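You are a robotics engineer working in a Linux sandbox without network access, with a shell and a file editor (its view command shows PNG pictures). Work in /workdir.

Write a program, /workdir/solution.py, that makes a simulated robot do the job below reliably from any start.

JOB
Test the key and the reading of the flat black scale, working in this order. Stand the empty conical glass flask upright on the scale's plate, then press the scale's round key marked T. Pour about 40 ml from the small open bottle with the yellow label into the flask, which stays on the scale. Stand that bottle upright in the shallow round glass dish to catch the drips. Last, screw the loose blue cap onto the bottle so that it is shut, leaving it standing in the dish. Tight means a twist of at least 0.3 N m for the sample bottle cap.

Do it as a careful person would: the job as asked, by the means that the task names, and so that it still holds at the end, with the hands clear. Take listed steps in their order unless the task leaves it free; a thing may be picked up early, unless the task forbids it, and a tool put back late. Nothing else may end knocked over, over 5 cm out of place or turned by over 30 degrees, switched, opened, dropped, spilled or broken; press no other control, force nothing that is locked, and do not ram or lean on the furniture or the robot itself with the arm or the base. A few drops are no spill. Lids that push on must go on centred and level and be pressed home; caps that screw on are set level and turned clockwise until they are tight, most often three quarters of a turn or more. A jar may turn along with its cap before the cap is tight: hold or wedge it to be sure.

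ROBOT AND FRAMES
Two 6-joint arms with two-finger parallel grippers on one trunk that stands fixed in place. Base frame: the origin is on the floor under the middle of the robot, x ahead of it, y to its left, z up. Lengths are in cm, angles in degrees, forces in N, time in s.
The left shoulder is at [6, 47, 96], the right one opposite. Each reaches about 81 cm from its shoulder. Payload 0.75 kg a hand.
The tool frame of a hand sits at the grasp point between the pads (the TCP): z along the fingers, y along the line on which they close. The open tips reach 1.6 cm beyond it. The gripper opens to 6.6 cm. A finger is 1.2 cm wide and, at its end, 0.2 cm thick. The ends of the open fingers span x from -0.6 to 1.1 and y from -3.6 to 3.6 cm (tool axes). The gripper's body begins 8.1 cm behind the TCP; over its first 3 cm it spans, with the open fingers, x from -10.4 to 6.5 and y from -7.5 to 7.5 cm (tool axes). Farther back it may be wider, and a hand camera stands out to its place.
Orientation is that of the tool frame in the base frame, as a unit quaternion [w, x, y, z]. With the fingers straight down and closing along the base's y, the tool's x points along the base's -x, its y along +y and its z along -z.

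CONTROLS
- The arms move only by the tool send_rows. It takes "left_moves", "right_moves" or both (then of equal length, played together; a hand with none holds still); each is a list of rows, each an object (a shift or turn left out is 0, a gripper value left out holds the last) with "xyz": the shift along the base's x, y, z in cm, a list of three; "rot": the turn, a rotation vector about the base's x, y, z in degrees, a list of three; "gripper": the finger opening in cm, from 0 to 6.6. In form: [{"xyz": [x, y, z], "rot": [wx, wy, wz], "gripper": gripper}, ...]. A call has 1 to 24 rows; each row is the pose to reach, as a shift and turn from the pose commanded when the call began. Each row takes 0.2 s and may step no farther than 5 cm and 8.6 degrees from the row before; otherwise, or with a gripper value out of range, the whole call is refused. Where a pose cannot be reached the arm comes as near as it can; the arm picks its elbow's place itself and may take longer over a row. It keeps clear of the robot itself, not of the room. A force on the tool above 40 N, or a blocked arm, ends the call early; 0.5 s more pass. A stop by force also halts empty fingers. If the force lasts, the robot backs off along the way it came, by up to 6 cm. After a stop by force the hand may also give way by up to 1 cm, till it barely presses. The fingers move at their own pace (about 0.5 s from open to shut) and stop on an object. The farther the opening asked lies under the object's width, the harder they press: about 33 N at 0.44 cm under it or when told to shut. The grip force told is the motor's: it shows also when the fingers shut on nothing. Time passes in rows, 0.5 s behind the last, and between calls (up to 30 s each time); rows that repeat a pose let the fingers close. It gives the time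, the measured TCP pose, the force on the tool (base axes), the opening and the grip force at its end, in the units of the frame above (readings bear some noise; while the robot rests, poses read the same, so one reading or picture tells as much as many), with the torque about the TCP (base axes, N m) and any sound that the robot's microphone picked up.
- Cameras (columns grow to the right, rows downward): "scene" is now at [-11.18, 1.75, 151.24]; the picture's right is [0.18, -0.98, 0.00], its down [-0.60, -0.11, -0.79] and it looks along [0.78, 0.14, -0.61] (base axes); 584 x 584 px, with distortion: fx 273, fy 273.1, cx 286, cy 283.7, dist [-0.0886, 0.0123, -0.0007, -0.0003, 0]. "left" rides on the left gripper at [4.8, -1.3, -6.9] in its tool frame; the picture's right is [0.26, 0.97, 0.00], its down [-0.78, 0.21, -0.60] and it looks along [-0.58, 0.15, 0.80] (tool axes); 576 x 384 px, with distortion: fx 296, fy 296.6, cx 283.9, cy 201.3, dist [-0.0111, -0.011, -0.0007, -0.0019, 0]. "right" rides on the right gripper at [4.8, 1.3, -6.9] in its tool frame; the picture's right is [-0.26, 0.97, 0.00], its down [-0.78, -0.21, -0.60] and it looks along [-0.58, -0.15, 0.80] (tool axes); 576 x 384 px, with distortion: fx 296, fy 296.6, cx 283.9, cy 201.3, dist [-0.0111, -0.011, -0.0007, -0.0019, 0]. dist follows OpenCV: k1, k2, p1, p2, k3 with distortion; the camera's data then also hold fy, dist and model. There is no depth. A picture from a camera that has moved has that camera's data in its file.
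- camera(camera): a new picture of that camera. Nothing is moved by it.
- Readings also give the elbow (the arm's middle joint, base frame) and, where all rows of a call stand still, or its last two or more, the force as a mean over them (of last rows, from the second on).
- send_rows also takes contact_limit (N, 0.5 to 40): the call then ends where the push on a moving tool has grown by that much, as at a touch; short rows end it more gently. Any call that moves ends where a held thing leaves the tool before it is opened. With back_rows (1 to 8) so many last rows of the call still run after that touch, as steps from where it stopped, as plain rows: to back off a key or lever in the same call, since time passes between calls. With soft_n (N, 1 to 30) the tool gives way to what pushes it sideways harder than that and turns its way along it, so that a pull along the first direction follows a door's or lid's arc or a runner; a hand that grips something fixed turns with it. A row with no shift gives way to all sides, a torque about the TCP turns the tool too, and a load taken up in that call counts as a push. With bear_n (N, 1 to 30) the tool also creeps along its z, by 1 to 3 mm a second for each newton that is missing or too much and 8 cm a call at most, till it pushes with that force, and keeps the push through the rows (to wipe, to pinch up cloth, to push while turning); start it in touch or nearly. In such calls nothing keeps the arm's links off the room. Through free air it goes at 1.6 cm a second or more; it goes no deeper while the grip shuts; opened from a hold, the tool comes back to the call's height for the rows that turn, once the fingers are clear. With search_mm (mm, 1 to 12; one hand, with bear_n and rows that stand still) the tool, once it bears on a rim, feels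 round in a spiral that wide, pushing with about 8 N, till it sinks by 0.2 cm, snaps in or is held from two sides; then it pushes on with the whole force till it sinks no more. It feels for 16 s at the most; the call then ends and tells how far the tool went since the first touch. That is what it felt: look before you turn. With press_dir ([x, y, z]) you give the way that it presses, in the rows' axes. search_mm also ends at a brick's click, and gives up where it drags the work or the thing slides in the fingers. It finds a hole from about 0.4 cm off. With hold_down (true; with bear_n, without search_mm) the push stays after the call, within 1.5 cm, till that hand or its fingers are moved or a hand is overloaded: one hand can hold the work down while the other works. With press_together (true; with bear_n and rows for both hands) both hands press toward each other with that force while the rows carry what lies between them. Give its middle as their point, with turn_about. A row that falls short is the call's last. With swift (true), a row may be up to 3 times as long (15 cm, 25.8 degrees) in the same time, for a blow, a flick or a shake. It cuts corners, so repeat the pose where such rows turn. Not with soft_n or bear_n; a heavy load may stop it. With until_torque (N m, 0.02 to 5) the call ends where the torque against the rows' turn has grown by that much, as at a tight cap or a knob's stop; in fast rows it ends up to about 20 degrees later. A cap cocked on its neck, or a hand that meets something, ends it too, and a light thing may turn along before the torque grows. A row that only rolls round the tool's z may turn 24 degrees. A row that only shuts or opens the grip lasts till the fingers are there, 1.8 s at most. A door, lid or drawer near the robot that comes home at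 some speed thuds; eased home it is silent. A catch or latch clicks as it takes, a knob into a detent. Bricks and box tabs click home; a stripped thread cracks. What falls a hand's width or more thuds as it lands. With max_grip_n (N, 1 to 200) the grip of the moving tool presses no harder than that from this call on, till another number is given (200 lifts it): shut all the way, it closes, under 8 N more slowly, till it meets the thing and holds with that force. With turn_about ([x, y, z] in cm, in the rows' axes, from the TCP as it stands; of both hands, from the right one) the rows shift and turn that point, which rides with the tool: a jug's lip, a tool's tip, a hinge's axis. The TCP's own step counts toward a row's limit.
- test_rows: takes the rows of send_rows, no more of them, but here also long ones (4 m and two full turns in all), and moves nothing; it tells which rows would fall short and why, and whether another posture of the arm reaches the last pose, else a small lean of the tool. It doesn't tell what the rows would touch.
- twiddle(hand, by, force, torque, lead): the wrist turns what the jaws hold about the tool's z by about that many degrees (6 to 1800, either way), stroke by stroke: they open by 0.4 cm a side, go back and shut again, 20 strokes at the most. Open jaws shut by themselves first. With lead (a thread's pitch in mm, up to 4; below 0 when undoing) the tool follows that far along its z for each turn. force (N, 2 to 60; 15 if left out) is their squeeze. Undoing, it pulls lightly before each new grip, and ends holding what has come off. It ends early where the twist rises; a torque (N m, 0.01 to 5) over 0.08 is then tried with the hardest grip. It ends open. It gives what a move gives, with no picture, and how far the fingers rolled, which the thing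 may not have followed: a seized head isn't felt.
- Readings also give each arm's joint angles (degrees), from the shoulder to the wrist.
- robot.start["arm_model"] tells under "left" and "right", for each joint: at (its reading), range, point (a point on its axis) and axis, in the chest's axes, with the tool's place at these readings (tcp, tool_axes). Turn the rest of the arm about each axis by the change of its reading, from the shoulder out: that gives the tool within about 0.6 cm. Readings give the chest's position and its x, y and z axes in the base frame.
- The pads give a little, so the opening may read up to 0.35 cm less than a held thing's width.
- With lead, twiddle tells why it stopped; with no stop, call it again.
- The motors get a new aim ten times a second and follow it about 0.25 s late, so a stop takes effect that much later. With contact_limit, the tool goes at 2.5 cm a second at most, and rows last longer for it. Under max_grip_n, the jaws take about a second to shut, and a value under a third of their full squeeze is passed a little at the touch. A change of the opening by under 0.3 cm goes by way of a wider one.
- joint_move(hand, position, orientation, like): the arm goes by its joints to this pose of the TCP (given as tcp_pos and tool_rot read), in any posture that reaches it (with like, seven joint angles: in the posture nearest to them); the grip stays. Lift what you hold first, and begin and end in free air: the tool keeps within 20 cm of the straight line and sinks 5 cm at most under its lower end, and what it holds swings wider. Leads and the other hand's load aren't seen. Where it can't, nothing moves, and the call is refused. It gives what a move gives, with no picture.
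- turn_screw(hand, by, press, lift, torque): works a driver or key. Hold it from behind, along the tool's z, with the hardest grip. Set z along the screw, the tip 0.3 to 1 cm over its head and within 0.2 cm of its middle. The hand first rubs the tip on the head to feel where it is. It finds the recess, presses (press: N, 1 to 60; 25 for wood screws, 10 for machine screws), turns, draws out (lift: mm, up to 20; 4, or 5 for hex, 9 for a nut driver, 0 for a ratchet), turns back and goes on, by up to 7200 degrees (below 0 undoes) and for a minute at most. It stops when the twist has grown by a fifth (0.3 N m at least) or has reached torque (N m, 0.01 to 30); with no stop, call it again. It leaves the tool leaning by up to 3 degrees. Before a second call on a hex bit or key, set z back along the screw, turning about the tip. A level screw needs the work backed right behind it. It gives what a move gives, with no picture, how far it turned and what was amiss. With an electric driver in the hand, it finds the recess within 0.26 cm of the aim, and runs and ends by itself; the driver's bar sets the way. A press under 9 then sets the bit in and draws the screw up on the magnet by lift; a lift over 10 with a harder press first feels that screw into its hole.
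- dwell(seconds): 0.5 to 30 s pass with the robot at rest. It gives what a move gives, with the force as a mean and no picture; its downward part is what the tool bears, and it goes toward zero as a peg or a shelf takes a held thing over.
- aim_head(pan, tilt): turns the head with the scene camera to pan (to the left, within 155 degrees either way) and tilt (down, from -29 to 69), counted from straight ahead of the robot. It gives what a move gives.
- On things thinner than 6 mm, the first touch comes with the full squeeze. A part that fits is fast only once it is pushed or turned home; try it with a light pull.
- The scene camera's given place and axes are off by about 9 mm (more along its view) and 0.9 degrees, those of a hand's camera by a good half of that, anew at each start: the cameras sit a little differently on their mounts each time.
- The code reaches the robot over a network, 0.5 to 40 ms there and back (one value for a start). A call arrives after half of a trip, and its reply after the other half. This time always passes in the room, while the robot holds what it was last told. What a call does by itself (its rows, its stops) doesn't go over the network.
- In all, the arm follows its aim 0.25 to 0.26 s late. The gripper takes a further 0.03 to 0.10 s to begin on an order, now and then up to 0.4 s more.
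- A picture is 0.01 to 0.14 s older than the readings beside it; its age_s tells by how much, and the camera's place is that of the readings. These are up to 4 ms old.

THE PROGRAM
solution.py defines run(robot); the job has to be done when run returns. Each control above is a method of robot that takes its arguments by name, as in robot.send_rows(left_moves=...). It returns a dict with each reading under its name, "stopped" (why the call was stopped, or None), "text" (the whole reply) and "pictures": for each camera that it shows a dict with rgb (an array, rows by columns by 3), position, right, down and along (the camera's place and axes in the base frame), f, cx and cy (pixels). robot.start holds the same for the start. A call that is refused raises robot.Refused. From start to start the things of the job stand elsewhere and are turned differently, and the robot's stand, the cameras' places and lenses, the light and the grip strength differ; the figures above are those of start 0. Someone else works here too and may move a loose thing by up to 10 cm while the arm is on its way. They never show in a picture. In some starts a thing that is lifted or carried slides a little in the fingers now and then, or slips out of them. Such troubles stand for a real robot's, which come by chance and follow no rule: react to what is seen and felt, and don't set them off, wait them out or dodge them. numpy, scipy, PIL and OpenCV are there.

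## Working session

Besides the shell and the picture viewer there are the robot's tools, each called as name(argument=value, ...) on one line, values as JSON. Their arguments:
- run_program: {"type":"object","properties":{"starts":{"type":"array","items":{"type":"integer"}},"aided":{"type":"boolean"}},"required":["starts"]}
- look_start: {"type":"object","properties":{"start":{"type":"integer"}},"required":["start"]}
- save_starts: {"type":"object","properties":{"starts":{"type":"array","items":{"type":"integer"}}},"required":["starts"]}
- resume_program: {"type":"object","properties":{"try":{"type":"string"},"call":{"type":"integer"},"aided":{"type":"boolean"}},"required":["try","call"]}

Start 0 reads:
clock: 0.0
left_tcp_pos: [30.06, 47.0, 115.79]
left_tool_rot: [-0.004, -0.001, 1.0, 0.001]
left_wrist_force: [0.4, 0.5, 0.0]
left_torque: [-0.03, -0.04, 0.01]
left_opening: 6.59
left_gripper_force: 0.0
left_joint angles: [0.1, -19.2, 0.0, 90.8, -0.1, 108.9, 0.1]
left_elbow: [1.7, 47.0, 126.31]
right_tcp_pos: [30.07, -46.95, 115.79]
right_tool_rot: [-0.004, 0.001, 1.0, 0.001]
right_wrist_force: [0.6, -0.2, 0.0]
right_torque: [-0.01, 0.03, -0.01]
right_opening: 6.59
right_gripper_force: 0.1
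right_joint angles: [0.0, -19.2, 0.0, 90.8, 0.1, 108.9, 0.1]
right_elbow: [1.7, -47.0, 126.3]
chest position: [-0.01, -0.01, 96.0]
chest axes: [[1.0, 0.0, 0.0], [0.0, 1.0, 0.0], [0.0, 0.0, 1.0]]
head pan, tilt: [10.4, 37.4]
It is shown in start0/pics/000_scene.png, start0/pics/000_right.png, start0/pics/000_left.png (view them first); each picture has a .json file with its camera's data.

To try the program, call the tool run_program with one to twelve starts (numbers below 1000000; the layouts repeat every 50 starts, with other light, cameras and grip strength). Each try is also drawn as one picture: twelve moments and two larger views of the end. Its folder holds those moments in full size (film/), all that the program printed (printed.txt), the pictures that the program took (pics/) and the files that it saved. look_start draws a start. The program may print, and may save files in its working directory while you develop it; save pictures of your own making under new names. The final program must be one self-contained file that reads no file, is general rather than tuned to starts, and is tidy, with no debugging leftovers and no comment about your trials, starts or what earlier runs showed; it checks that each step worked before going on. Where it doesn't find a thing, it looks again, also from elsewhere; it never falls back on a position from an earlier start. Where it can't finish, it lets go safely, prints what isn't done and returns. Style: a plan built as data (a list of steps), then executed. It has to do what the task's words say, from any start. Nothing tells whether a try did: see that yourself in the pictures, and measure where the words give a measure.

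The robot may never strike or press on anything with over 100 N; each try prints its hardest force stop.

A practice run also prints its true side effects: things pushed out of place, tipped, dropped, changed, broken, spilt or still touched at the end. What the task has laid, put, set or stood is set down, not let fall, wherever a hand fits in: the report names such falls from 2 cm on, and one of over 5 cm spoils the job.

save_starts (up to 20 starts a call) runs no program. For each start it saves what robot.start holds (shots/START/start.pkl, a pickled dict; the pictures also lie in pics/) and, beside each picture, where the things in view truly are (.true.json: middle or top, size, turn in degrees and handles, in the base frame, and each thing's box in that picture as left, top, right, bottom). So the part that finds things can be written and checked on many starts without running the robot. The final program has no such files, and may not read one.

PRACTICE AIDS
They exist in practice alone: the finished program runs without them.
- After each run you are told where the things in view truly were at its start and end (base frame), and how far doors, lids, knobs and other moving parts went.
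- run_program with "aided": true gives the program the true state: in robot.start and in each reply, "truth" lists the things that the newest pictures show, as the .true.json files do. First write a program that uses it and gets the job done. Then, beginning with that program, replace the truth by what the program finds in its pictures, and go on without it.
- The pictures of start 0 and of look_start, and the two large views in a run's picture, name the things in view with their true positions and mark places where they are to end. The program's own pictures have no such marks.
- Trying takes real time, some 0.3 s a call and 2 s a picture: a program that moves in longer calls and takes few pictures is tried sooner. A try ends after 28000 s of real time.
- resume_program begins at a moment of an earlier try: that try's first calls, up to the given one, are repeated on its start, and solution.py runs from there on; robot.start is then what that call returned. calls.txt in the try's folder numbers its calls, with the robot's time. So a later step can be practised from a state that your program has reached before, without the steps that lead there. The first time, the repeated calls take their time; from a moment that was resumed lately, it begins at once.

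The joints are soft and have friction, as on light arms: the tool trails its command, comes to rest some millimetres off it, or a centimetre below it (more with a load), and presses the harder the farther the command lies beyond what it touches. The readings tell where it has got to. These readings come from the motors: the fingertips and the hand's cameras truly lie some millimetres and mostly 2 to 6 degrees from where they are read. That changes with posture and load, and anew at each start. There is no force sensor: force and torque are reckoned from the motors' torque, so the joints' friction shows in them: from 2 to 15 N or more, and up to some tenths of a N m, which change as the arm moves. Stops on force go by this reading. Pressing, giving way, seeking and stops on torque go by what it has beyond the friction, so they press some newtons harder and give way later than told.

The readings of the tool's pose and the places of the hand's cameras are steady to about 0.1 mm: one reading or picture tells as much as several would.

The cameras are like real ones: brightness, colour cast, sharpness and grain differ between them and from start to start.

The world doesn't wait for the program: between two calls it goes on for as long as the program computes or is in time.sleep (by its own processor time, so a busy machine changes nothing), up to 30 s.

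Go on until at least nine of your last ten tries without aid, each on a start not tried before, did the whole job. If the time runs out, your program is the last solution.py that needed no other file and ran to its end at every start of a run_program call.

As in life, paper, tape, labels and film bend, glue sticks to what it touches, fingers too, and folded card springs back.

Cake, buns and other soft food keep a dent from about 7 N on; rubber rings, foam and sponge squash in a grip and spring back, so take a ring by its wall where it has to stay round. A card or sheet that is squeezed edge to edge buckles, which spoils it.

```bash
cd /workdir; ls -laR . | head -50; cat start0/pics/*.json; nproc; free -g; python3 -V
```

```text
.:
total 16
drwxr-xr-x  4 agent agent 4096 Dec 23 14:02 .
drwxr-xr-x 22 root  root  4096 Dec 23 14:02 ..
drwxr-xr-x  2 agent agent 4096 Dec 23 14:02 pics
drwxr-xr-x  3 agent agent 4096 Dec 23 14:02 start0

./pics:
total 8
drwxr-xr-x 2 agent agent 4096 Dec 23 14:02 .
drwxr-xr-x 4 agent agent 4096 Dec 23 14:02 ..

./start0:
total 12
drwxr-xr-x 3 agent agent 4096 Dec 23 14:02 .
drwxr-xr-x 4 agent agent 4096 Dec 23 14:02 ..
drwxr-xr-x 2 agent agent 4096 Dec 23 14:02 pics

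./start0/pics:
total 1052
drwxr-xr-x 2 agent agent   4096 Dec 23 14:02 .
drwxr-xr-x 3 agent agent   4096 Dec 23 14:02 ..
-rw-r--r-- 1 agent agent    276 Jan  1  1970 000_left.json
-rw-r--r-- 1 agent agent 340163 Jan  1  1970 000_left.png
-rw-r--r-- 1 agent agent    278 Jan  1  1970 000_right.json
-rw-r--r-- 1 agent agent 231666 Jan  1  1970 000_right.png
-rw-r--r-- 1 agent agent    276 Jan  1  1970 000_scene.json
-rw-r--r-- 1 agent agent 475407 Jan  1  1970 000_scene.png
{"position": [25.34, 45.65, 122.79], "right": [-0.2573, 0.9663, 0.0033], "down": [0.7808, 0.2059, 0.5899], "along": [0.5693, 0.1543, -0.8075], "f": 296.0, "cx": 283.9, "cy": 201.3, "fy": 296.6, "dist": [-0.0111, -0.011, -0.0007, -0.0019, 0], "model": "radial", "age_s": 0.051}{"position": [25.34, -45.67, 122.76], "right": [0.2583, 0.9661, 0.0003], "down": [0.7797, -0.2086, 0.5903], "along": [0.5703, -0.1522, -0.8072], "f": 296.0, "cx": 283.9, "cy": 201.3, "fy": 296.6, "dist": [-0.0111, -0.011, -0.0007, -0.0019, 0], "model": "radial", "age_s": 0.027}{"position": [-11.18, 1.75, 151.24], "right": [0.1814, -0.9834, 0.0], "down": [-0.5975, -0.1102, -0.7943], "along": [0.7811, 0.1441, -0.6075], "f": 273.0, "cx": 286.0, "cy": 283.7, "fy": 273.1, "dist": [-0.0886, 0.0123, -0.0007, -0.0003, 0], "model": "radial", "age_s": 0.042}2
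               total        used        free      shared  buff/cache   available
Mem:               3           0           3           0           0           3
Swap:              0           0           0
Python 3.13.15
```

View /workdir/start0/pics/000_scene.png

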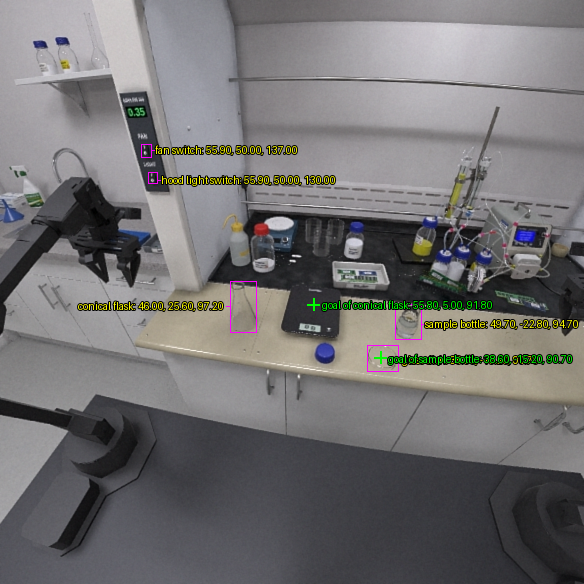

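View /workdir/start0/pics/000_right.png

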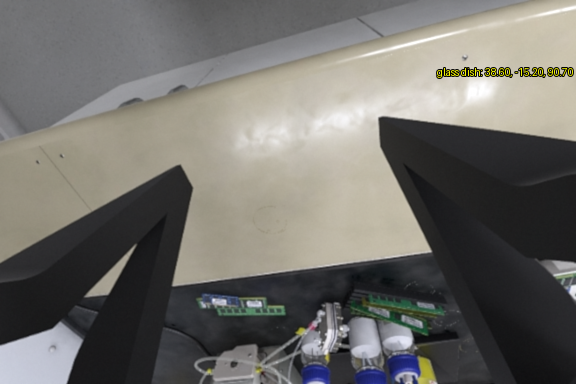

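View /workdir/start0/pics/000_left.png

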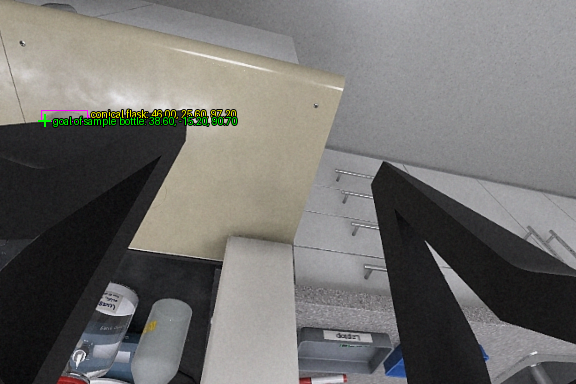

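save_starts(starts=[0,1,2,3,4,5,6,7,8,9,10,11,12,13,14,15,16,17,18,19])

```text
shots/0: start.pkl, pics/000_scene.true.json, pics/000_right.true.json, pics/000_left.true.json
shots/1: start.pkl, pics/000_scene.true.json, pics/000_right.true.json, pics/000_left.true.json
shots/2: start.pkl, pics/000_scene.true.json, pics/000_right.true.json, pics/000_left.true.json
shots/3: start.pkl, pics/000_scene.true.json, pics/000_right.true.json, pics/000_left.true.json
shots/4: start.pkl, pics/000_scene.true.json, pics/000_right.true.json, pics/000_left.true.json
shots/5: start.pkl, pics/000_scene.true.json, pics/000_right.true.json, pics/000_left.true.json
shots/6: start.pkl, pics/000_scene.true.json, pics/000_right.true.json, pics/000_left.true.json
shots/7: start.pkl, pics/000_scene.true.json, pics/000_right.true.json, pics/000_left.true.json
shots/8: start.pkl, pics/000_scene.true.json, pics/000_right.true.json, pics/000_left.true.json
shots/9: start.pkl, pics/000_scene.true.json, pics/000_right.true.json, pics/000_left.true.json
shots/10: start.pkl, pics/000_scene.true.json, pics/000_right.true.json, pics/000_left.true.json
shots/11: start.pkl, pics/000_scene.true.json, pics/000_right.true.json, pics/000_left.true.json
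shots/12: start.pkl, pics/000_scene.true.json, pics/000_right.true.json, pics/000_left.true.json
shots/13: start.pkl, pics/000_scene.true.json, pics/000_right.true.json, pics/000_left.true.json
shots/14: start.pkl, pics/000_scene.true.json, pics/000_right.true.json, pics/000_left.true.json
shots/15: start.pkl, pics/000_scene.true.json, pics/000_right.true.json, pics/000_left.true.json
shots/16: start.pkl, pics/000_scene.true.json, pics/000_right.true.json, pics/000_left.true.json
shots/17: start.pkl, pics/000_scene.true.json, pics/000_right.true.json, pics/000_left.true.json
shots/18: start.pkl, pics/000_scene.true.json, pics/000_right.true.json, pics/000_left.true.json
shots/19: start.pkl, pics/000_scene.true.json, pics/000_right.true.json, pics/000_left.true.json
```

look_start(start=1)

```text
clock: 0.0
left_tcp_pos: [30.06, 46.99, 115.76]
left_tool_rot: [-0.004, -0.001, 1.0, 0.001]
left_wrist_force: [0.6, -0.1, -0.1]
left_torque: [-0.02, 0.07, -0.02]
left_opening: 6.6
left_gripper_force: 0.0
left_joint angles: [0.1, -19.2, 0.0, 90.9, -0.1, 108.9, 0.1]
left_elbow: [1.8, 47.0, 126.29]
right_tcp_pos: [30.06, -46.97, 115.79]
right_tool_rot: [-0.004, 0.001, 1.0, 0.001]
right_wrist_force: [-0.7, -0.9, 0.5]
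right_torque: [0.01, 0.01, 0.04]
right_opening: 6.6
right_gripper_force: 0.1
right_joint angles: [0.0, -19.2, 0.0, 90.8, 0.1, 108.9, 0.1]
right_elbow: [1.7, -47.0, 126.28]
chest position: [0.01, -0.01, 96.02]
chest axes: [[1.0, 0.0, 0.0], [0.0, 1.0, 0.0], [0.0, 0.0, 1.0]]
head pan, tilt: [-3.0, 42.0]
pictures: runs/002_start1/pics/000_scene.png, runs/002_start1/pics/000_right.png, runs/002_start1/pics/000_left.png
```

```bash
cd /workdir; cat shots/0/pics/000_scene.true.json; echo; cat shots/1/pics/000_scene.true.json; echo; ls shots/0/pics; python3 -c "
import pickle
d=pickle.load(open('shots/0/start.pkl','rb'))
for k,v in d.items():
    if k=='pictures':
        for c,p in v.items():
            print(c,{a:(b if a!='rgb' else b.shape) for a,b in p.items()})
    else: print(k,repr(v))
"; pip list 2>/dev/null
```

```text
{"time_s": 0.0, "things": [{"name": "conical flask", "centre": [46.0, 25.6, 97.2], "size": [8.4, 8.4, 14.5], "yaw": 119.0, "tilt": 0, "foot_top_z": [90.0, 104.5], "box": [230, 281, 256, 332]}, {"name": "bench scale pan", "top": [55.8, 5.0, 91.8], "size": [14.6, 14.0], "yaw": -90.0}, {"name": "sample bottle", "centre": [49.7, -22.8, 94.7], "size": [5.6, 5.6, 9.4], "yaw": 91.0, "tilt": 0, "foot_top_z": [90.0, 99.3], "box": [395, 304, 421, 339]}, {"name": "glass dish", "centre": [38.6, -15.2, 90.7], "size": [7.6, 7.6, 1.5], "yaw": -75.0, "tilt": 0, "foot_top_z": [90.0, 91.5], "box": [367, 345, 398, 371]}, {"name": "hood light switch", "centre": [55.9, 50.0, 130.0], "moves": "turns", "axis": [0.0, 1.0, 0.0], "pivot": [56.1, 50.0, 130.0], "now": 14.0, "shut_open": [-14.0, 14.0], "box": [148, 172, 157, 183]}, {"name": "fan switch", "centre": [55.9, 50.0, 137.0], "moves": "turns", "axis": [0.0, 1.0, 0.0], "pivot": [56.1, 50.0, 137.0], "now": 14.0, "shut_open":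 [-14.0, 14.0], "box": [141, 144, 151, 157]}]}
{"time_s": 0.0, "things": [{"name": "conical flask", "centre": [38.6, 15.3, 97.2], "size": [8.4, 8.4, 14.5], "yaw": 138.0, "tilt": 0, "foot_top_z": [90.0, 104.5], "box": [184, 281, 223, 344]}, {"name": "bench scale pan", "top": [50.8, -10.0, 91.8], "size": [14.6, 14.0], "yaw": -90.0}, {"name": "bench scale tare button", "centre": [40.4, -15.5, 91.9], "handles": [[40.4, -15.5, 92.1]], "moves": "slides", "axis": [0.0, 0.0, -1.0], "now": -0.0, "shut_open": [0.0, 0.2], "box": [327, 312, 334, 318]}, {"name": "sample bottle", "centre": [51.8, -33.6, 94.7], "size": [5.6, 5.6, 9.4], "yaw": -120.0, "tilt": 0, "foot_top_z": [90.0, 99.3], "box": [377, 255, 402, 292]}, {"name": "glass dish", "centre": [35.6, -26.6, 90.7], "size": [7.6, 7.6, 1.5], "yaw": -119.0, "tilt": 0, "foot_top_z": [90.0, 91.5], "box": [363, 317, 395, 345]}, {"name": "hood light switch", "centre": [50.9, 35.0, 130.0], "moves": "turns", "axis": [0.0, 1.0, 0.0], "pivot": [51.1, 35.0, 130.0], "now": 14.0, "shut_open": [-14.0, 14.0], "box": [69, 142, 85, 158]}, {"name": "fan switch", "centre": [50.9, 35.0, 137.0], "moves": "turns", "axis": [0.0, 1.0, 0.0], "pivot": [51.1, 35.0, 137.0], "now": 14.0, "shut_open": [-14.0, 14.0], "box": [53, 102, 71, 121]}, {"name": "sample bottle cap", "centre": [32.5, -15.0, 91.2], "size": [5.2, 5.2, 2.5], "yaw": -90.0, "tilt": 0, "foot_top_z": [90.0, 92.5], "box": [321, 330, 345, 355]}]}
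000_left.json
000_left.png
000_left.true.json
000_right.json
000_right.png
000_right.true.json
000_scene.json
000_scene.png
000_scene.true.json
stopped None
text 'clock: 0.0\nleft_tcp_pos: [30.06, 47.0, 115.79]\nleft_tool_rot: [-0.004, -0.001, 1.0, 0.001]\nleft_wrist_force: [0.4, 0.5, 0.0]\nleft_torque: [-0.03, -0.04, 0.01]\nleft_opening: 6.59\nleft_gripper_force: 0.0\nleft_joint angles: [0.1, -19.2, 0.0, 90.8, -0.1, 108.9, 0.1]\nleft_elbow: [1.7, 47.0, 126.31]\nright_tcp_pos: [30.07, -46.95, 115.79]\nright_tool_rot: [-0.004, 0.001, 1.0, 0.001]\nright_wrist_force: [0.6, -0.2, 0.0]\nright_torque: [-0.01, 0.03, -0.01]\nright_opening: 6.59\nright_gripper_force: 0.1\nright_joint angles: [0.0, -19.2, 0.0, 90.8, 0.1, 108.9, 0.1]\nright_elbow: [1.7, -47.0, 126.3]\nchest position: [-0.01, -0.01, 96.0]\nchest axes: [[1.0, 0.0, 0.0], [0.0, 1.0, 0.0], [0.0, 0.0, 1.0]]\nhead pan, tilt: [10.4, 37.4]'
clock 0.0
left_tcp_pos [30.06, 47.0, 115.79]
left_tool_rot [-0.004, -0.001, 1.0, 0.001]
left_wrist_force [0.4, 0.5, 0.0]
left_torque [-0.03, -0.04, 0.01]
left_opening 6.59
left_gripper_force 0.0
left_joint angles [0.1, -19.2, 0.0, 90.8, -0.1, 108.9, 0.1]
left_elbow [1.7, 47.0, 126.31]
right_tcp_pos [30.07, -46.95, 115.79]
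right_tool_rot [-0.004, 0.001, 1.0, 0.001]
right_wrist_force [0.6, -0.2, 0.0]
right_torque [-0.01, 0.03, -0.01]
right_opening 6.59
right_gripper_force 0.1
right_joint angles [0.0, -19.2, 0.0, 90.8, 0.1, 108.9, 0.1]
right_elbow [1.7, -47.0, 126.3]
chest position [-0.01, -0.01, 96.0]
chest axes [[1.0, 0.0, 0.0], [0.0, 1.0, 0.0], [0.0, 0.0, 1.0]]
head pan, tilt [10.4, 37.4]
scene {'position': array([-11.18,   1.75, 151.24]), 'right': array([ 0.1814, -0.9834,  0.    ]), 'down': array([-0.5975, -0.1102, -0.7943]), 'along': array([ 0.7811,  0.1441, -0.6075]), 'f': 273.0, 'cx': 286.0, 'cy': 283.7, 'fy': 273.1, 'dist': array([-0.0886,  0.0123, -0.0007, -0.0003,  0.    ]), 'model': 'radial', 'age_s': 0.042, 'rgb': (584, 584, 3)}
right {'position': array([ 25.34, -45.67, 122.76]), 'right': array([2.583e-01, 9.661e-01, 3.000e-04]), 'down': array([ 0.7797, -0.2086,  0.5903]), 'along': array([ 0.5703, -0.1522, -0.8072]), 'f': 296.0, 'cx': 283.9, 'cy': 201.3, 'fy': 296.6, 'dist': array([-0.0111, -0.011 , -0.0007, -0.0019,  0.    ]), 'model': 'radial', 'age_s': 0.027, 'rgb': (384, 576, 3)}
left {'position': array([ 25.34,  45.65, 122.79]), 'right': array([-0.2573,  0.9663,  0.0033]), 'down': array([0.7808, 0.2059, 0.5899]), 'along': array([ 0.5693,  0.1543, -0.8075]), 'f': 296.0, 'cx': 283.9, 'cy': 201.3, 'fy': 296.6, 'dist': array([-0.0111, -0.011 , -0.0007, -0.0019,  0.    ]), 'model': 'radial', 'age_s': 0.051, 'rgb': (384, 576, 3)}
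arm_model {'left': {'at': [0.11, -19.22, 0.0, 90.82, -0.08, 108.92, 0.14], 'range': [[-175.0, 175.0], [-104.0, 70.0], [0.0, 0.0], [2.0, 178.0], [-175.0, 175.0], [-105.0, 126.0], [-175.0, 175.0]], 'point': [[6.0, 47.0, -4.81], [6.0, 47.0, 0.0], [6.0, 47.0, 0.0], [1.75, 47.01, 30.29], [20.73, 46.97, 36.6], [30.21, 46.95, 39.76], [30.12, 46.97, 29.28]], 'axis': [[0.0, 0.0, -1.0], [0.002, 1.0, 0.0], [0.0, 0.0, 0.0], [0.002, 1.0, 0.0], [-0.9489, 0.0019, -0.3156], [0.0015, 1.0, 0.0014], [0.0091, -0.0014, 1.0]], 'slides': [False, False, False, False, False, False, False], 'tcp': [30.04, 46.98, 19.78], 'tool_axes': [[-1.0, -0.0017, 0.0083], [-0.0017, 1.0, 0.0014], [-0.0083, 0.0014, -1.0]]}, 'right': {'at': [0.02, -19.23, 0.0, 90.79, 0.15, 108.87, 0.15], 'range': [[-175.0, 175.0], [-104.0, 70.0], [0.0, 0.0], [2.0, 178.0], [-175.0, 175.0], [-105.0, 126.0], [-175.0, 175.0]], 'point': [[6.0, -47.0, -4.8], [6.0, -47.0, 0.0], [6.0, -47.0, 0.0], [1.74, -47.0, 30.29], [20.72, -47.0, 36.61], [30.2, -46.99, 39.78], [30.12, -46.97, 29.3]], 'axis': [[0.0, 0.0, 1.0], [-0.0003, 1.0, 0.0], [0.0, 0.0, 0.0], [-0.0003, 1.0, 0.0], [0.9487, 0.0003, 0.3163], [-0.0011, 1.0, 0.0024], [-0.0075, 0.0024, -1.0]], 'slides': [False, False, False, False, False, False, False], 'tcp': [30.06, -46.94, 19.8], 'tool_axes': [[-1.0, 0.0023, 0.0067], [0.0023, 1.0, 0.0024], [-0.0067, 0.0024, -1.0]]}}
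```

View /workdir/runs/002_start1/pics/000_scene.png

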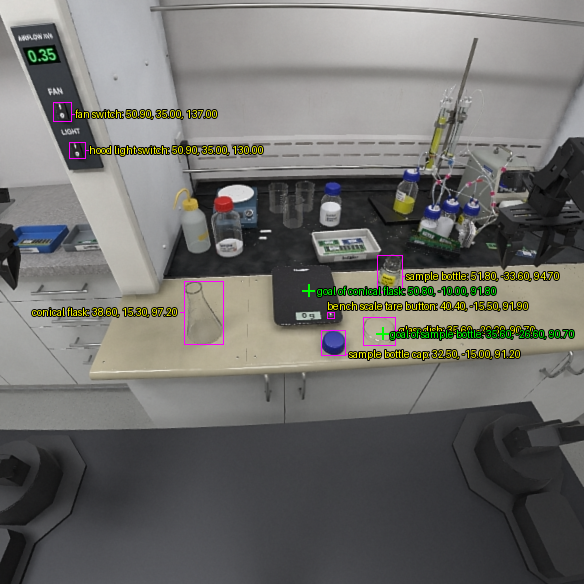

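save_starts(starts=[20,21,22,23,24,25,26,27,28,29,30,31,32,33,34,35,36,37,38,39])

```text
shots/20: start.pkl, pics/000_scene.true.json, pics/000_right.true.json, pics/000_left.true.json
shots/21: start.pkl, pics/000_scene.true.json, pics/000_right.true.json, pics/000_left.true.json
shots/22: start.pkl, pics/000_scene.true.json, pics/000_right.true.json, pics/000_left.true.json
shots/23: start.pkl, pics/000_scene.true.json, pics/000_right.true.json, pics/000_left.true.json
shots/24: start.pkl, pics/000_scene.true.json, pics/000_right.true.json, pics/000_left.true.json
shots/25: start.pkl, pics/000_scene.true.json, pics/000_right.true.json, pics/000_left.true.json
shots/26: start.pkl, pics/000_scene.true.json, pics/000_right.true.json, pics/000_left.true.json
shots/27: start.pkl, pics/000_scene.true.json, pics/000_right.true.json, pics/000_left.true.json
shots/28: start.pkl, pics/000_scene.true.json, pics/000_right.true.json, pics/000_left.true.json
shots/29: start.pkl, pics/000_scene.true.json, pics/000_right.true.json, pics/000_left.true.json
shots/30: start.pkl, pics/000_scene.true.json, pics/000_right.true.json, pics/000_left.true.json
shots/31: start.pkl, pics/000_scene.true.json, pics/000_right.true.json, pics/000_left.true.json
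shots/32: start.pkl, pics/000_scene.true.json, pics/000_right.true.json, pics/000_left.true.json
shots/33: start.pkl, pics/000_scene.true.json, pics/000_right.true.json, pics/000_left.true.json
shots/34: start.pkl, pics/000_scene.true.json, pics/000_right.true.json, pics/000_left.true.json
shots/35: start.pkl, pics/000_scene.true.json, pics/000_right.true.json, pics/000_left.true.json
shots/36: start.pkl, pics/000_scene.true.json, pics/000_right.true.json, pics/000_left.true.json
shots/37: start.pkl, pics/000_scene.true.json, pics/000_right.true.json, pics/000_left.true.json
shots/38: start.pkl, pics/000_scene.true.json, pics/000_right.true.json, pics/000_left.true.json
shots/39: start.pkl, pics/000_scene.true.json, pics/000_right.true.json, pics/000_left.true.json
```

View /workdir/v/m.png

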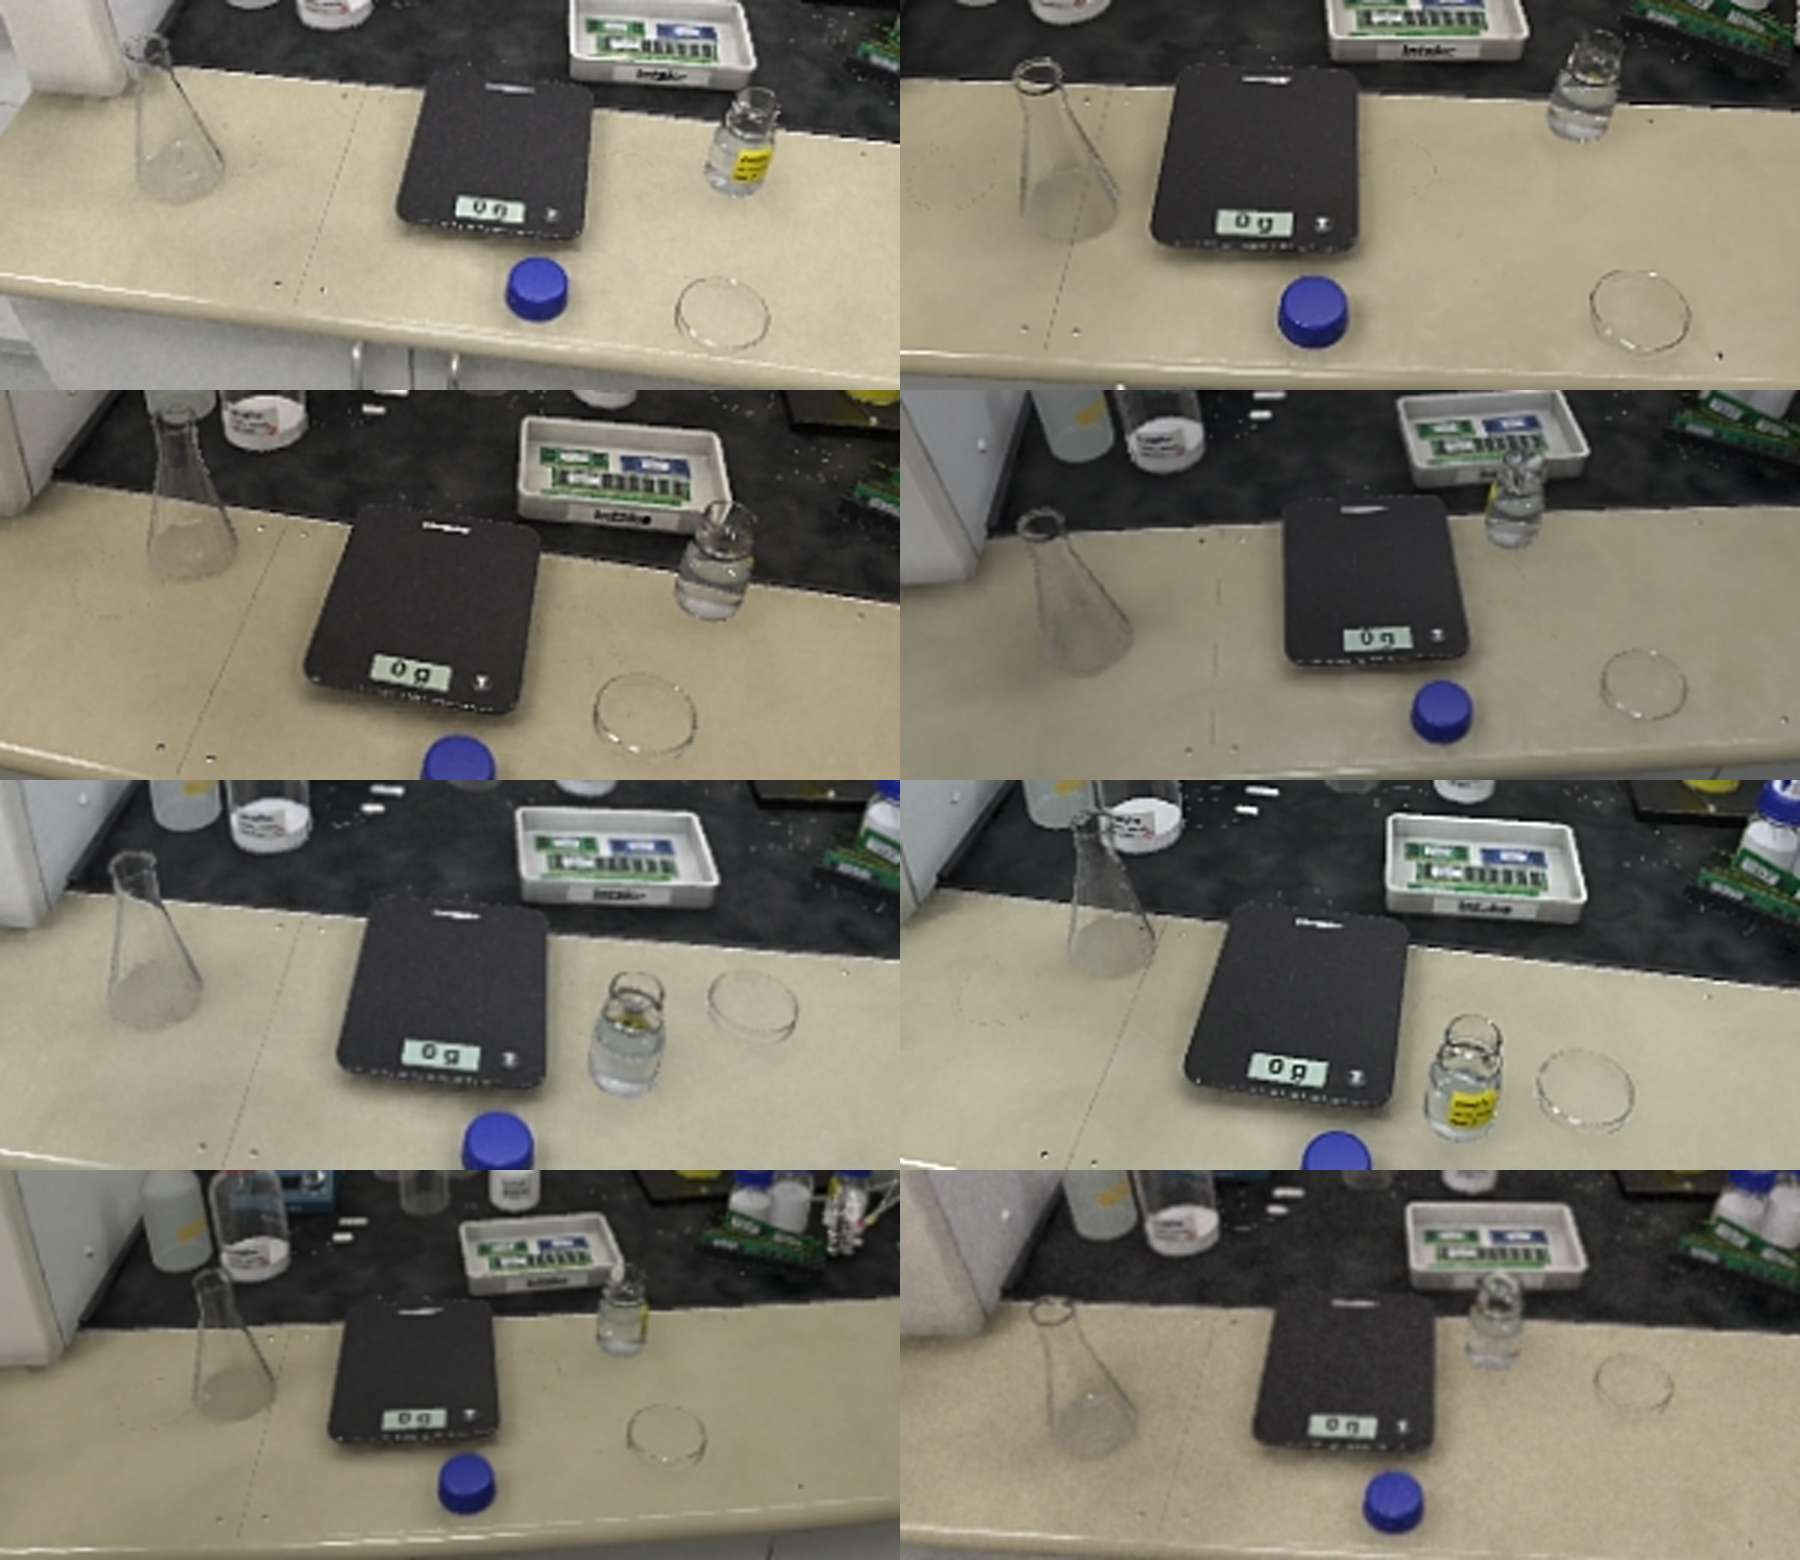

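```bash
cd /workdir; cat > solution.py <<'E'
import time, pickle, os
import numpy as np
from scipy.spatial.transform import Rotation as Rot

def quat(q): return Rot.from_quat([q[1],q[2],q[3],q[0]]).as_matrix()
def tool(az,pitch,roll=0):
    R0=np.array([[-1,0,0],[0,1,0],[0,0,-1.]])
    return Rot.from_euler('z',az,degrees=True).as_matrix()@Rot.from_euler('y',pitch-90,degrees=True).as_matrix()@R0@Rot.from_euler('z',roll,degrees=True).as_matrix()

def run(robot):
    s=robot.start
    print(os.getcwd(), [a for a in dir(robot) if not a.startswith('_')])
    print(s.get('truth'))
    cmd={h:(np.array(s[h+'_tcp_pos']),quat(s[h+'_tool_rot'])) for h in('left','right')}
    log=[]
    def goto(h,p,R,g=None):
        p0,R0=cmd[h]; p=np.array(p,float)
        rv=Rot.from_matrix(R@R0.T).as_rotvec(degrees=True)
        n=int(max(np.linalg.norm(p-p0)/3,np.linalg.norm(rv)/6))+1
        rows=[{'xyz':list((p-p0)*k/n),'rot':list(rv*k/n)} for k in range(1,n+1)]
        if g is not None: rows[0]['gripper']=g
        t=time.time()
        r=robot.send_rows(**{h+'_moves':rows})
        cmd[h]=(p,R)
        print('move',round(time.time()-t,2),p,r[h+'_tcp_pos'],np.round(Rot.from_matrix(quat(r[h+'_tool_rot'])@R.T).as_rotvec(degrees=True),2),r['stopped'],list(r['pictures']),r['clock'],r[h+'_joint angles'],r[h+'_wrist_force'])
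        return r
    def shot(c):
        t=time.time()
        r=robot.camera(camera=c)
        print('cam',round(time.time()-t,2),r.get('clock'),r.get('left_tcp_pos'),r.get('right_tcp_pos'))
        log.append(r)
        return r
    r=goto('right',[32,-22,110],tool(30,90)); print(r['text'],r.keys())
    r=shot('right'); print(r['text'],r.keys())
    goto('right',[40,-5,110],tool(45,90)); shot('right')
    goto('right',[45,0,100],tool(45,90),0); shot('right'); shot('scene')
    goto('right',[40,-25,112],tool(30,70),6.6); shot('right')
    goto('right',[41,-27.6,101],tool(29,35)); shot('right'); shot('scene')
    goto('right',[30,-47,116],tool(0,90))
    goto('left',[36,31,116],tool(-28,90)); shot('left')
    goto('left',[46,25.6,110],tool(-28,90)); shot('left')
    goto('left',[42,14,114],tool(-40,90)); shot('left');shot('scene')
    goto('left',[50,8,114],tool(-40,90)); shot('left')
    pickle.dump(log,open('log.pkl','wb'))
E
```

```text
(no output)
```

run_program(starts=[0], aided=true)

```text
start 0: the program ran to its end; ended at 19 s after 22 calls; force stops 0; side effects: none; picture: runs/004_start0/film.png
truly, at the start (base frame, cm): conical flask middle [46.0, 25.6, 97.2], turned 119.0 degrees; bench scale pan top [55.8, 5.0, 91.8], turned -90.0 degrees; sample bottle middle [49.7, -22.8, 94.7], turned 91.0 degrees; glass dish middle [38.6, -15.2, 90.7], turned -75.0 degrees; hood light switch middle [55.9, 50.0, 130.0], turned to 14.0 degrees (shut -14.0, open 14.0); fan switch middle [55.9, 50.0, 137.0], turned to 14.0 degrees (shut -14.0, open 14.0)
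truly, at the end (base frame, cm): conical flask middle [54.5, 23.6, 97.2], turned 117.0 degrees; bench scale pan top [55.8, 5.0, 91.8], turned -90.0 degrees; sample bottle middle [49.7, -22.8, 94.7], turned 91.0 degrees; glass dish middle [38.6, -15.2, 90.7], turned -75.0 degrees; bench scale middle [54.0, 5.0, 90.9], turned -90.0 degrees; sample bottle cap middle [37.5, 0.0, 91.2], turned -90.0 degrees; waste bottle cap middle [76.5, 26.5, 106.4], turned -90.0 degrees; waste bottle middle [76.5, 26.5, 98.6], turned -90.0 degrees; hood light switch middle [55.9, 50.0, 130.0], turned to 14.0 degrees (shut -14.0, open 14.0); fan switch middle [55.9, 50.0, 137.0], turned to 14.0 degrees (shut -14.0, open 14.0); memory module middle [71.2, -9.5, 90.5], turned -85.0 degrees; wash bottle middle [77.6, 37.5, 100.5], turned -30.0 degrees
truly, parts that move: hood light switch turns from -14 (shut) to 14 (open) degrees: 14 at the start, 14 to 14 on the way, 14 at the end; fan switch turns from -14 (shut) to 14 (open) degrees: 14 at the start, 14 to 14 on the way, 14 at the end; bench scale tare button slides from 0 (shut) to 2 (open) mm: -0 at the start, -0 to -0 on the way, -0 at the end
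wrist_force: [-10.4, -10.1, -7.9]
right_torque: [-0.29, 0.32, 0.05]
right_opening: 6.59
right_gripper_force: 0.0
right_joint angles: [43.7, 0.3, 0.0, 82.4, 0.0, 98.0, 14.0]
right_elbow: [10.41, -42.81, 125.99]
right joints allow a turn about the tool's z of: [160.0, -180.0]
chest position: [-0.01, -0.01, 96.0]
chest axes: [[1.0, 0.0, 0.0], [0.0, 1.0, 0.0], [0.0, 0.0, 1.0]]
head pan, tilt: [10.4, 37.4] dict_keys(['stopped', 'text', 'clock', 'left_tcp_pos', 'left_tool_rot', 'left_wrist_force', 'left_torque', 'left_opening', 'left_gripper_force', 'left_joint angles', 'left_elbow', 'right_tcp_pos', 'right_tool_rot', 'right_wrist_force', 'right_torque', 'right_opening', 'right_gripper_force', 'right_joint angles', 'right_elbow', "right joints allow a turn about the tool's z of", 'chest position', 'chest axes', 'head pan, tilt', 'truth', 'pictures'])
cam 0.65 None None None
taken dict_keys(['stopped', 'text', 'taken', 'truth', 'pictures'])
move 1.23 [ 40.  -5. 110.] [38.42, -8.47, 109.28] [-0.49  0.29 -3.16] None [] 4.2 [50.0, 42.9, 0.0, 16.4, -0.2, 121.3, 8.0] [-9.3, -11.2, -7.3]
cam 0.76 None None None
move 1.07 [ 45.   0. 100.] [39.62, -6.98, 106.81] [ 0.19 -0.17 -2.91] None [] 5.7 [50.0, 47.6, 0.0, 12.5, -0.1, 119.6, 7.8] [-1.0, -0.2, 3.3]
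cam 0.91 None None None
cam 0.71 None None None
move 1.66 [ 40. -25. 112.] [35.17, -31.73, 118.46] [ 0.48  0.94 -2.73] None [] 8.4 [27.2, -14.5, 0.0, 83.4, 0.8, 91.6, 0.2] [10.8, 7.3, 9.9]
cam 0.76 None None None
move 1.15 [ 41.  -27.6 101. ] [35.78, -34.55, 107.62] [ 1.77  1.8  -1.11] None [] 10.1 [16.0, -37.2, 0.0, 135.3, 22.1, 30.3, -24.4] [9.7, 3.3, 6.4]
cam 0.66 None None None
cam 0.77 None None None
move 1.74 [ 30. -47. 116.] [24.68, -53.87, 122.71] [ 0.23 -0.46 -2.86] None [] 12.9 [-20.6, -21.1, 0.0, 77.7, 0.4, 123.1, -17.5] [-7.8, 4.3, -15.9]
move 1.0 [ 36.  31. 116.] [35.99, 31.17, 115.84] [0.14 0.08 0.59] None [] 14.6 [27.9, -0.8, 0.0, 71.8, -0.1, 109.1, 0.5] [-12.7, 7.0, -12.4]
cam 0.62 None None None
move 1.13 [ 46.   25.6 110. ] [45.71, 25.76, 109.67] [0.39 0.61 0.34] None [] 16.2 [28.2, 21.0, 0.0, 54.0, -0.1, 105.7, 0.4] [-17.0, 9.7, -10.5]
cam 0.92 None None None
move 1.11 [ 42.  14. 114.] [42.62, 16.1, 112.89] [0.  0.  2.3] None [] 17.7 [40.2, 37.4, 0.0, 18.9, 0.0, 123.7, 2.4] [-13.5, 12.4, -10.4]
cam 0.63 None None None
cam 0.76 None None None
move 0.61 [ 50.   8. 114.] [42.76, 16.0, 112.84] [-0.04 -0.11  2.3 ] None [] 18.5 [40.2, 39.0, 0.0, 15.9, 0.0, 125.1, 2.4] [-8.1, 8.0, -5.9]
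cam 0.63 None None None
```

```bash
cd /workdir; ls -R runs/004_start0 | head -70; head -c 3500 runs/004_start0/printed.txt; cat runs/004_start0/calls.txt | cut -c1-250
```

```text
runs/004_start0:
calls.txt
film
film.png
log.pkl
pics
printed.txt
solution.py

runs/004_start0/film:
00_0s.png
01_6s.png
02_6s.png
03_6s.png
04_6s.png
05_10s.png
06_10s.png
07_16s.png
08_16s.png
09_18s.png
10_18s.png
11_19s.png

runs/004_start0/pics:
000_left.json
000_left.png
000_right.json
000_right.png
000_scene.json
000_scene.png
002_right.json
002_right.png
004_right.json
004_right.png
007_right.json
007_right.png
008_scene.json
008_scene.png
010_right.json
010_right.png
012_right.json
012_right.png
013_scene.json
013_scene.png
016_left.json
016_left.png
019_left.json
019_left.png
021_left.json
021_left.png
022_scene.json
022_scene.png
024_left.json
024_left.png
/workdir/runs/004_start0 ['Refused', 'start']
[{'name': 'conical flask', 'centre': [46.0, 25.6, 97.2], 'size': [8.4, 8.4, 14.5], 'yaw': 119.0, 'tilt': 0, 'foot_top_z': [90.0, 104.5]}, {'name': 'bench scale pan', 'top': [55.8, 5.0, 91.8], 'size': [14.6, 14.0], 'yaw': -90.0}, {'name': 'sample bottle', 'centre': [49.7, -22.8, 94.7], 'size': [5.6, 5.6, 9.4], 'yaw': 91.0, 'tilt': 0, 'foot_top_z': [90.0, 99.3]}, {'name': 'glass dish', 'centre': [38.6, -15.2, 90.7], 'size': [7.6, 7.6, 1.5], 'yaw': -75.0, 'tilt': 0, 'foot_top_z': [90.0, 91.5]}, {'name': 'hood light switch', 'centre': [55.9, 50.0, 130.0], 'moves': 'turns', 'axis': [0.0, 1.0, 0.0], 'pivot': [56.1, 50.0, 130.0], 'now': 14.0, 'shut_open': [-14.0, 14.0]}, {'name': 'fan switch', 'centre': [55.9, 50.0, 137.0], 'moves': 'turns', 'axis': [0.0, 1.0, 0.0], 'pivot': [56.1, 50.0, 137.0], 'now': 14.0, 'shut_open': [-14.0, 14.0]}]
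move 1.65 [ 32. -22. 110.] [31.76, -22.4, 109.82] [-0.48  0.46 -0.45] None [] 2.4 [43.7, 0.3, 0.0, 82.4, 0.0, 98.0, 14.0] [-10.4, -10.1, -7.9]
clock: 2.4
left_tcp_pos: [30.05, 47.0, 115.8]
left_tool_rot: [-0.004, -0.001, 1.0, 0.001]
left_wrist_force: [-1.6, 1.6, -1.2]
left_torque: [-0.09, -0.33, -0.05]
left_opening: 6.59
left_gripper_force: 0.0
left_joint angles: [0.1, -19.2, 0.0, 90.8, -0.1, 108.9, 0.1]
left_elbow: [1.7, 47.0, 126.31]
right_tcp_pos: [31.76, -22.4, 109.82]
right_tool_rot: [-0.005, -0.255, 0.967, -0.003]
right_wrist_force: [-10.4, -10.1, -7.9]
right_torque: [-0.29, 0.32, 0.05]
right_opening: 6.59
right_gripper_force: 0.0
right_joint angles: [43.7, 0.3, 0.0, 82.4, 0.0, 98.0, 14.0]
right_elbow: [10.41, -42.81, 125.99]
right joints allow a turn about the tool's z of: [160.0, -180.0]
chest position: [-0.01, -0.01, 96.0]
chest axes: [[1.0, 0.0, 0.0], [0.0, 1.0, 0.0], [0.0, 0.0, 1.0]]
head pan, tilt: [10.4, 37.4] dict_keys(['stopped', 'text', 'clock', 'left_tcp_pos', 'left_tool_rot', 'left_wrist_force', 'left_torque', 'left_opening', 'left_gripper_force', 'left_joint angles', 'left_elbow', 'right_tcp_pos', 'right_tool_rot', 'right_wrist_force', 'right_torque', 'right_opening', 'right_gripper_force', 'right_joint angles', 'right_elbow', "right joints allow a turn about the tool's z of", 'chest position', 'chest axes', 'head pan, tilt', 'truth', 'pictures'])
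cam 0.65 None None None
taken dict_keys(['stopped', 'text', 'taken', 'truth', 'pictures'])
move 1.23 [ 40.  -5. 110.] [38.42, -8.47, 109.28] [-0.49  0.29 -3.16] None [] 4.2 [50.0, 42.9, 0.0, 16.4, -0.2, 121.3, 8.0] [-9.3, -11.2, -7.3]
cam 0.76 None None None
move 1.07 [ 45.   0. 100.] [39.62, -6.98, 106.81] [ 0.19 -0.17 -2.91] None [] 5.7 [50.0, 47.6, 0.0, 12.5, -0.1, 119.6, 7.8] [-1.0, -0.2, 3.3]
cam 0.91 None None None
cam 0.71 None None None
move 1.66 [ 40. -25. 112.] [35.17, -31.73, 118.46] [ 0.48  0.94 -2.73] None [] 8.4 [27.2, -14.5, 0.0, 83.4, 0.8, 91.6, 0.2] [10.8, 7.3, 9.9]
cam 0.76 None None None
move 1.15 [ 41.  -27.6 101. ] [35.78, -34.55, 107.62] [ 1.77  1.8  -1.11] None [] 10.1 [16.0, -37.2, 0.0, 135.3, 22.1, 30.3, -24.4] [9.7, 3.3, 6.4]
cam 0.66 None None None
cam 0.77 None None None
move 1.74 [ 30. -47. 116.] [24.68, -53.87, 122.71] [ 0.23 -0.46 -2.86] None [] 12.9 [-20.6, -21.1, 0.0, 77.7, 0.4, 123.1, -17.5] [-7.8, 4.3, -15.9]
move 1.0 [ 36.  31. 116.] [35.99, 31.17, 115.84] [0.14 0.08 0.59] None [] 14.6 [27.9, -0.8, 0.0, 71.8, -0.1, 109.1, 0.5] [-12.7, 7.0, -12.4]
cam 0.62 None None None
move 1.13 [ 46.   25.6 110. ] [45.71, 25.76, 109.67] [0.39 0.61 0.34] None [] 16.2 [28.2, 21.0, 0.0,1 2.4 s send_rows
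2 2.4 s camera
3 4.2 s send_rows
4 4.2 s camera
5 5.7 s send_rows
6 5.7 s camera
7 5.7 s camera
8 8.4 s send_rows
9 8.4 s camera
10 10.1 s send_rows
11 10.1 s camera
12 10.2 s camera
13 12.9 s send_rows
14 14.6 s send_rows
15 14.7 s camera
16 16.2 s send_rows
17 16.2 s camera
18 17.7 s send_rows
19 17.8 s camera
20 17.8 s camera
21 18.5 s send_rows
22 18.5 s camera
```

View /workdir/runs/004_start0/film.png

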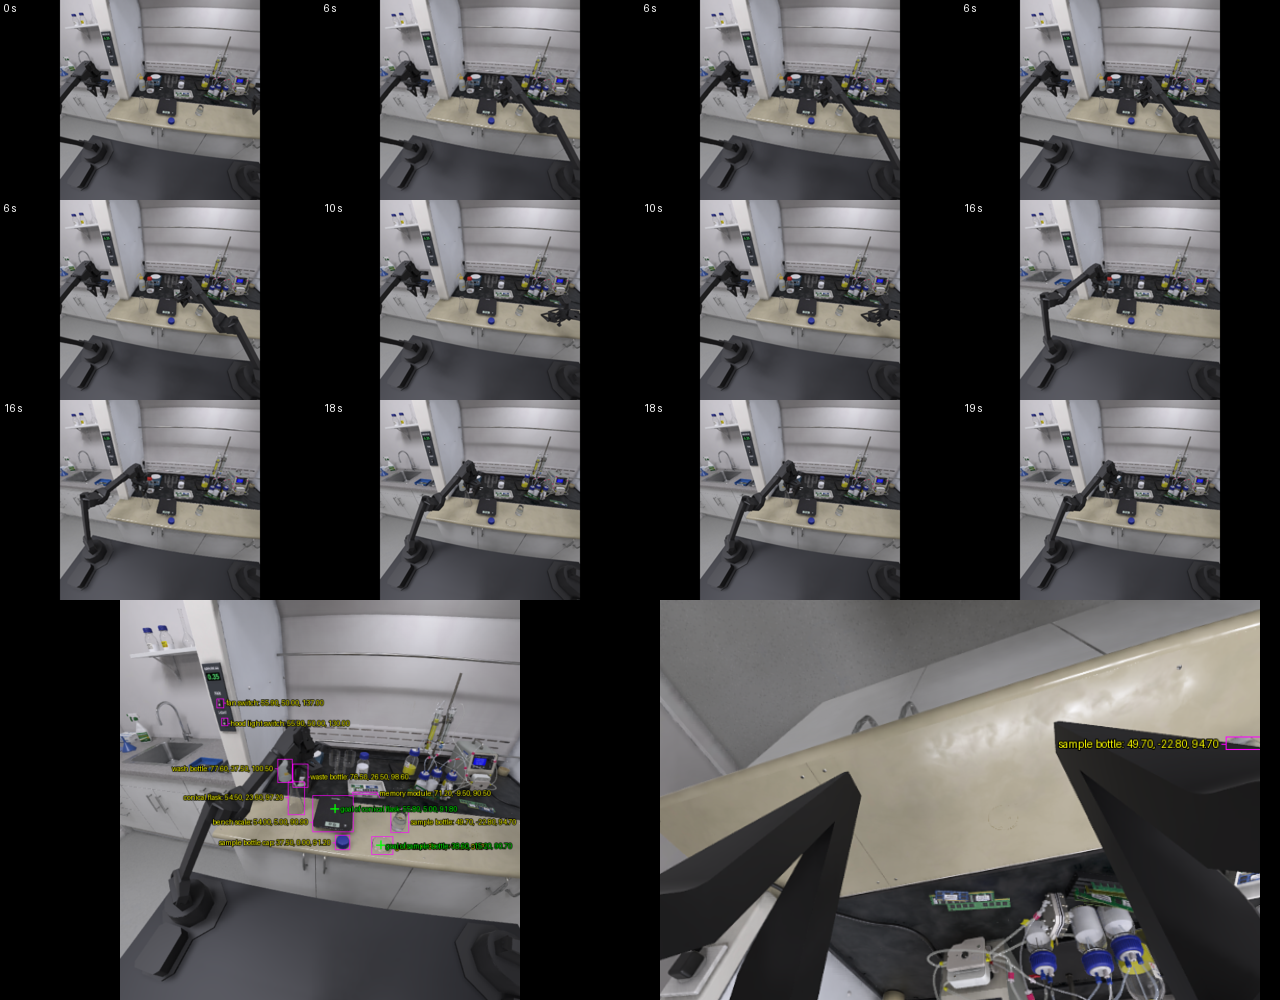

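```bash
cd /workdir; cat > m.py <<'E'
import sys,cv2,numpy as np,glob
# m.py run cols name...
run=sys.argv[1]; cols=int(sys.argv[2]); ims=[]
for n in sys.argv[3:]:
    for f in sorted(glob.glob(f'runs/{run}*/pics/{n}*.png')) or sorted(glob.glob(f'runs/{run}*/{n}*.png')):
        im=cv2.imread(f); cv2.putText(im,f.split('/')[-1],(5,15),0,.5,(0,0,255),1); ims.append(im)
H=max(i.shape[0] for i in ims); W=max(i.shape[1] for i in ims)
ims=[cv2.copyMakeBorder(i,0,H-i.shape[0],0,W-i.shape[1],0) for i in ims]
while len(ims)%cols: ims.append(ims[0]*0)
cv2.imwrite('v/m.png',np.vstack([np.hstack(ims[i:i+cols]) for i in range(0,len(ims),cols)]))
E
python3 m.py 004 3 002 004 007 010 012 016 019 021 024
```

```text
(no output)
```

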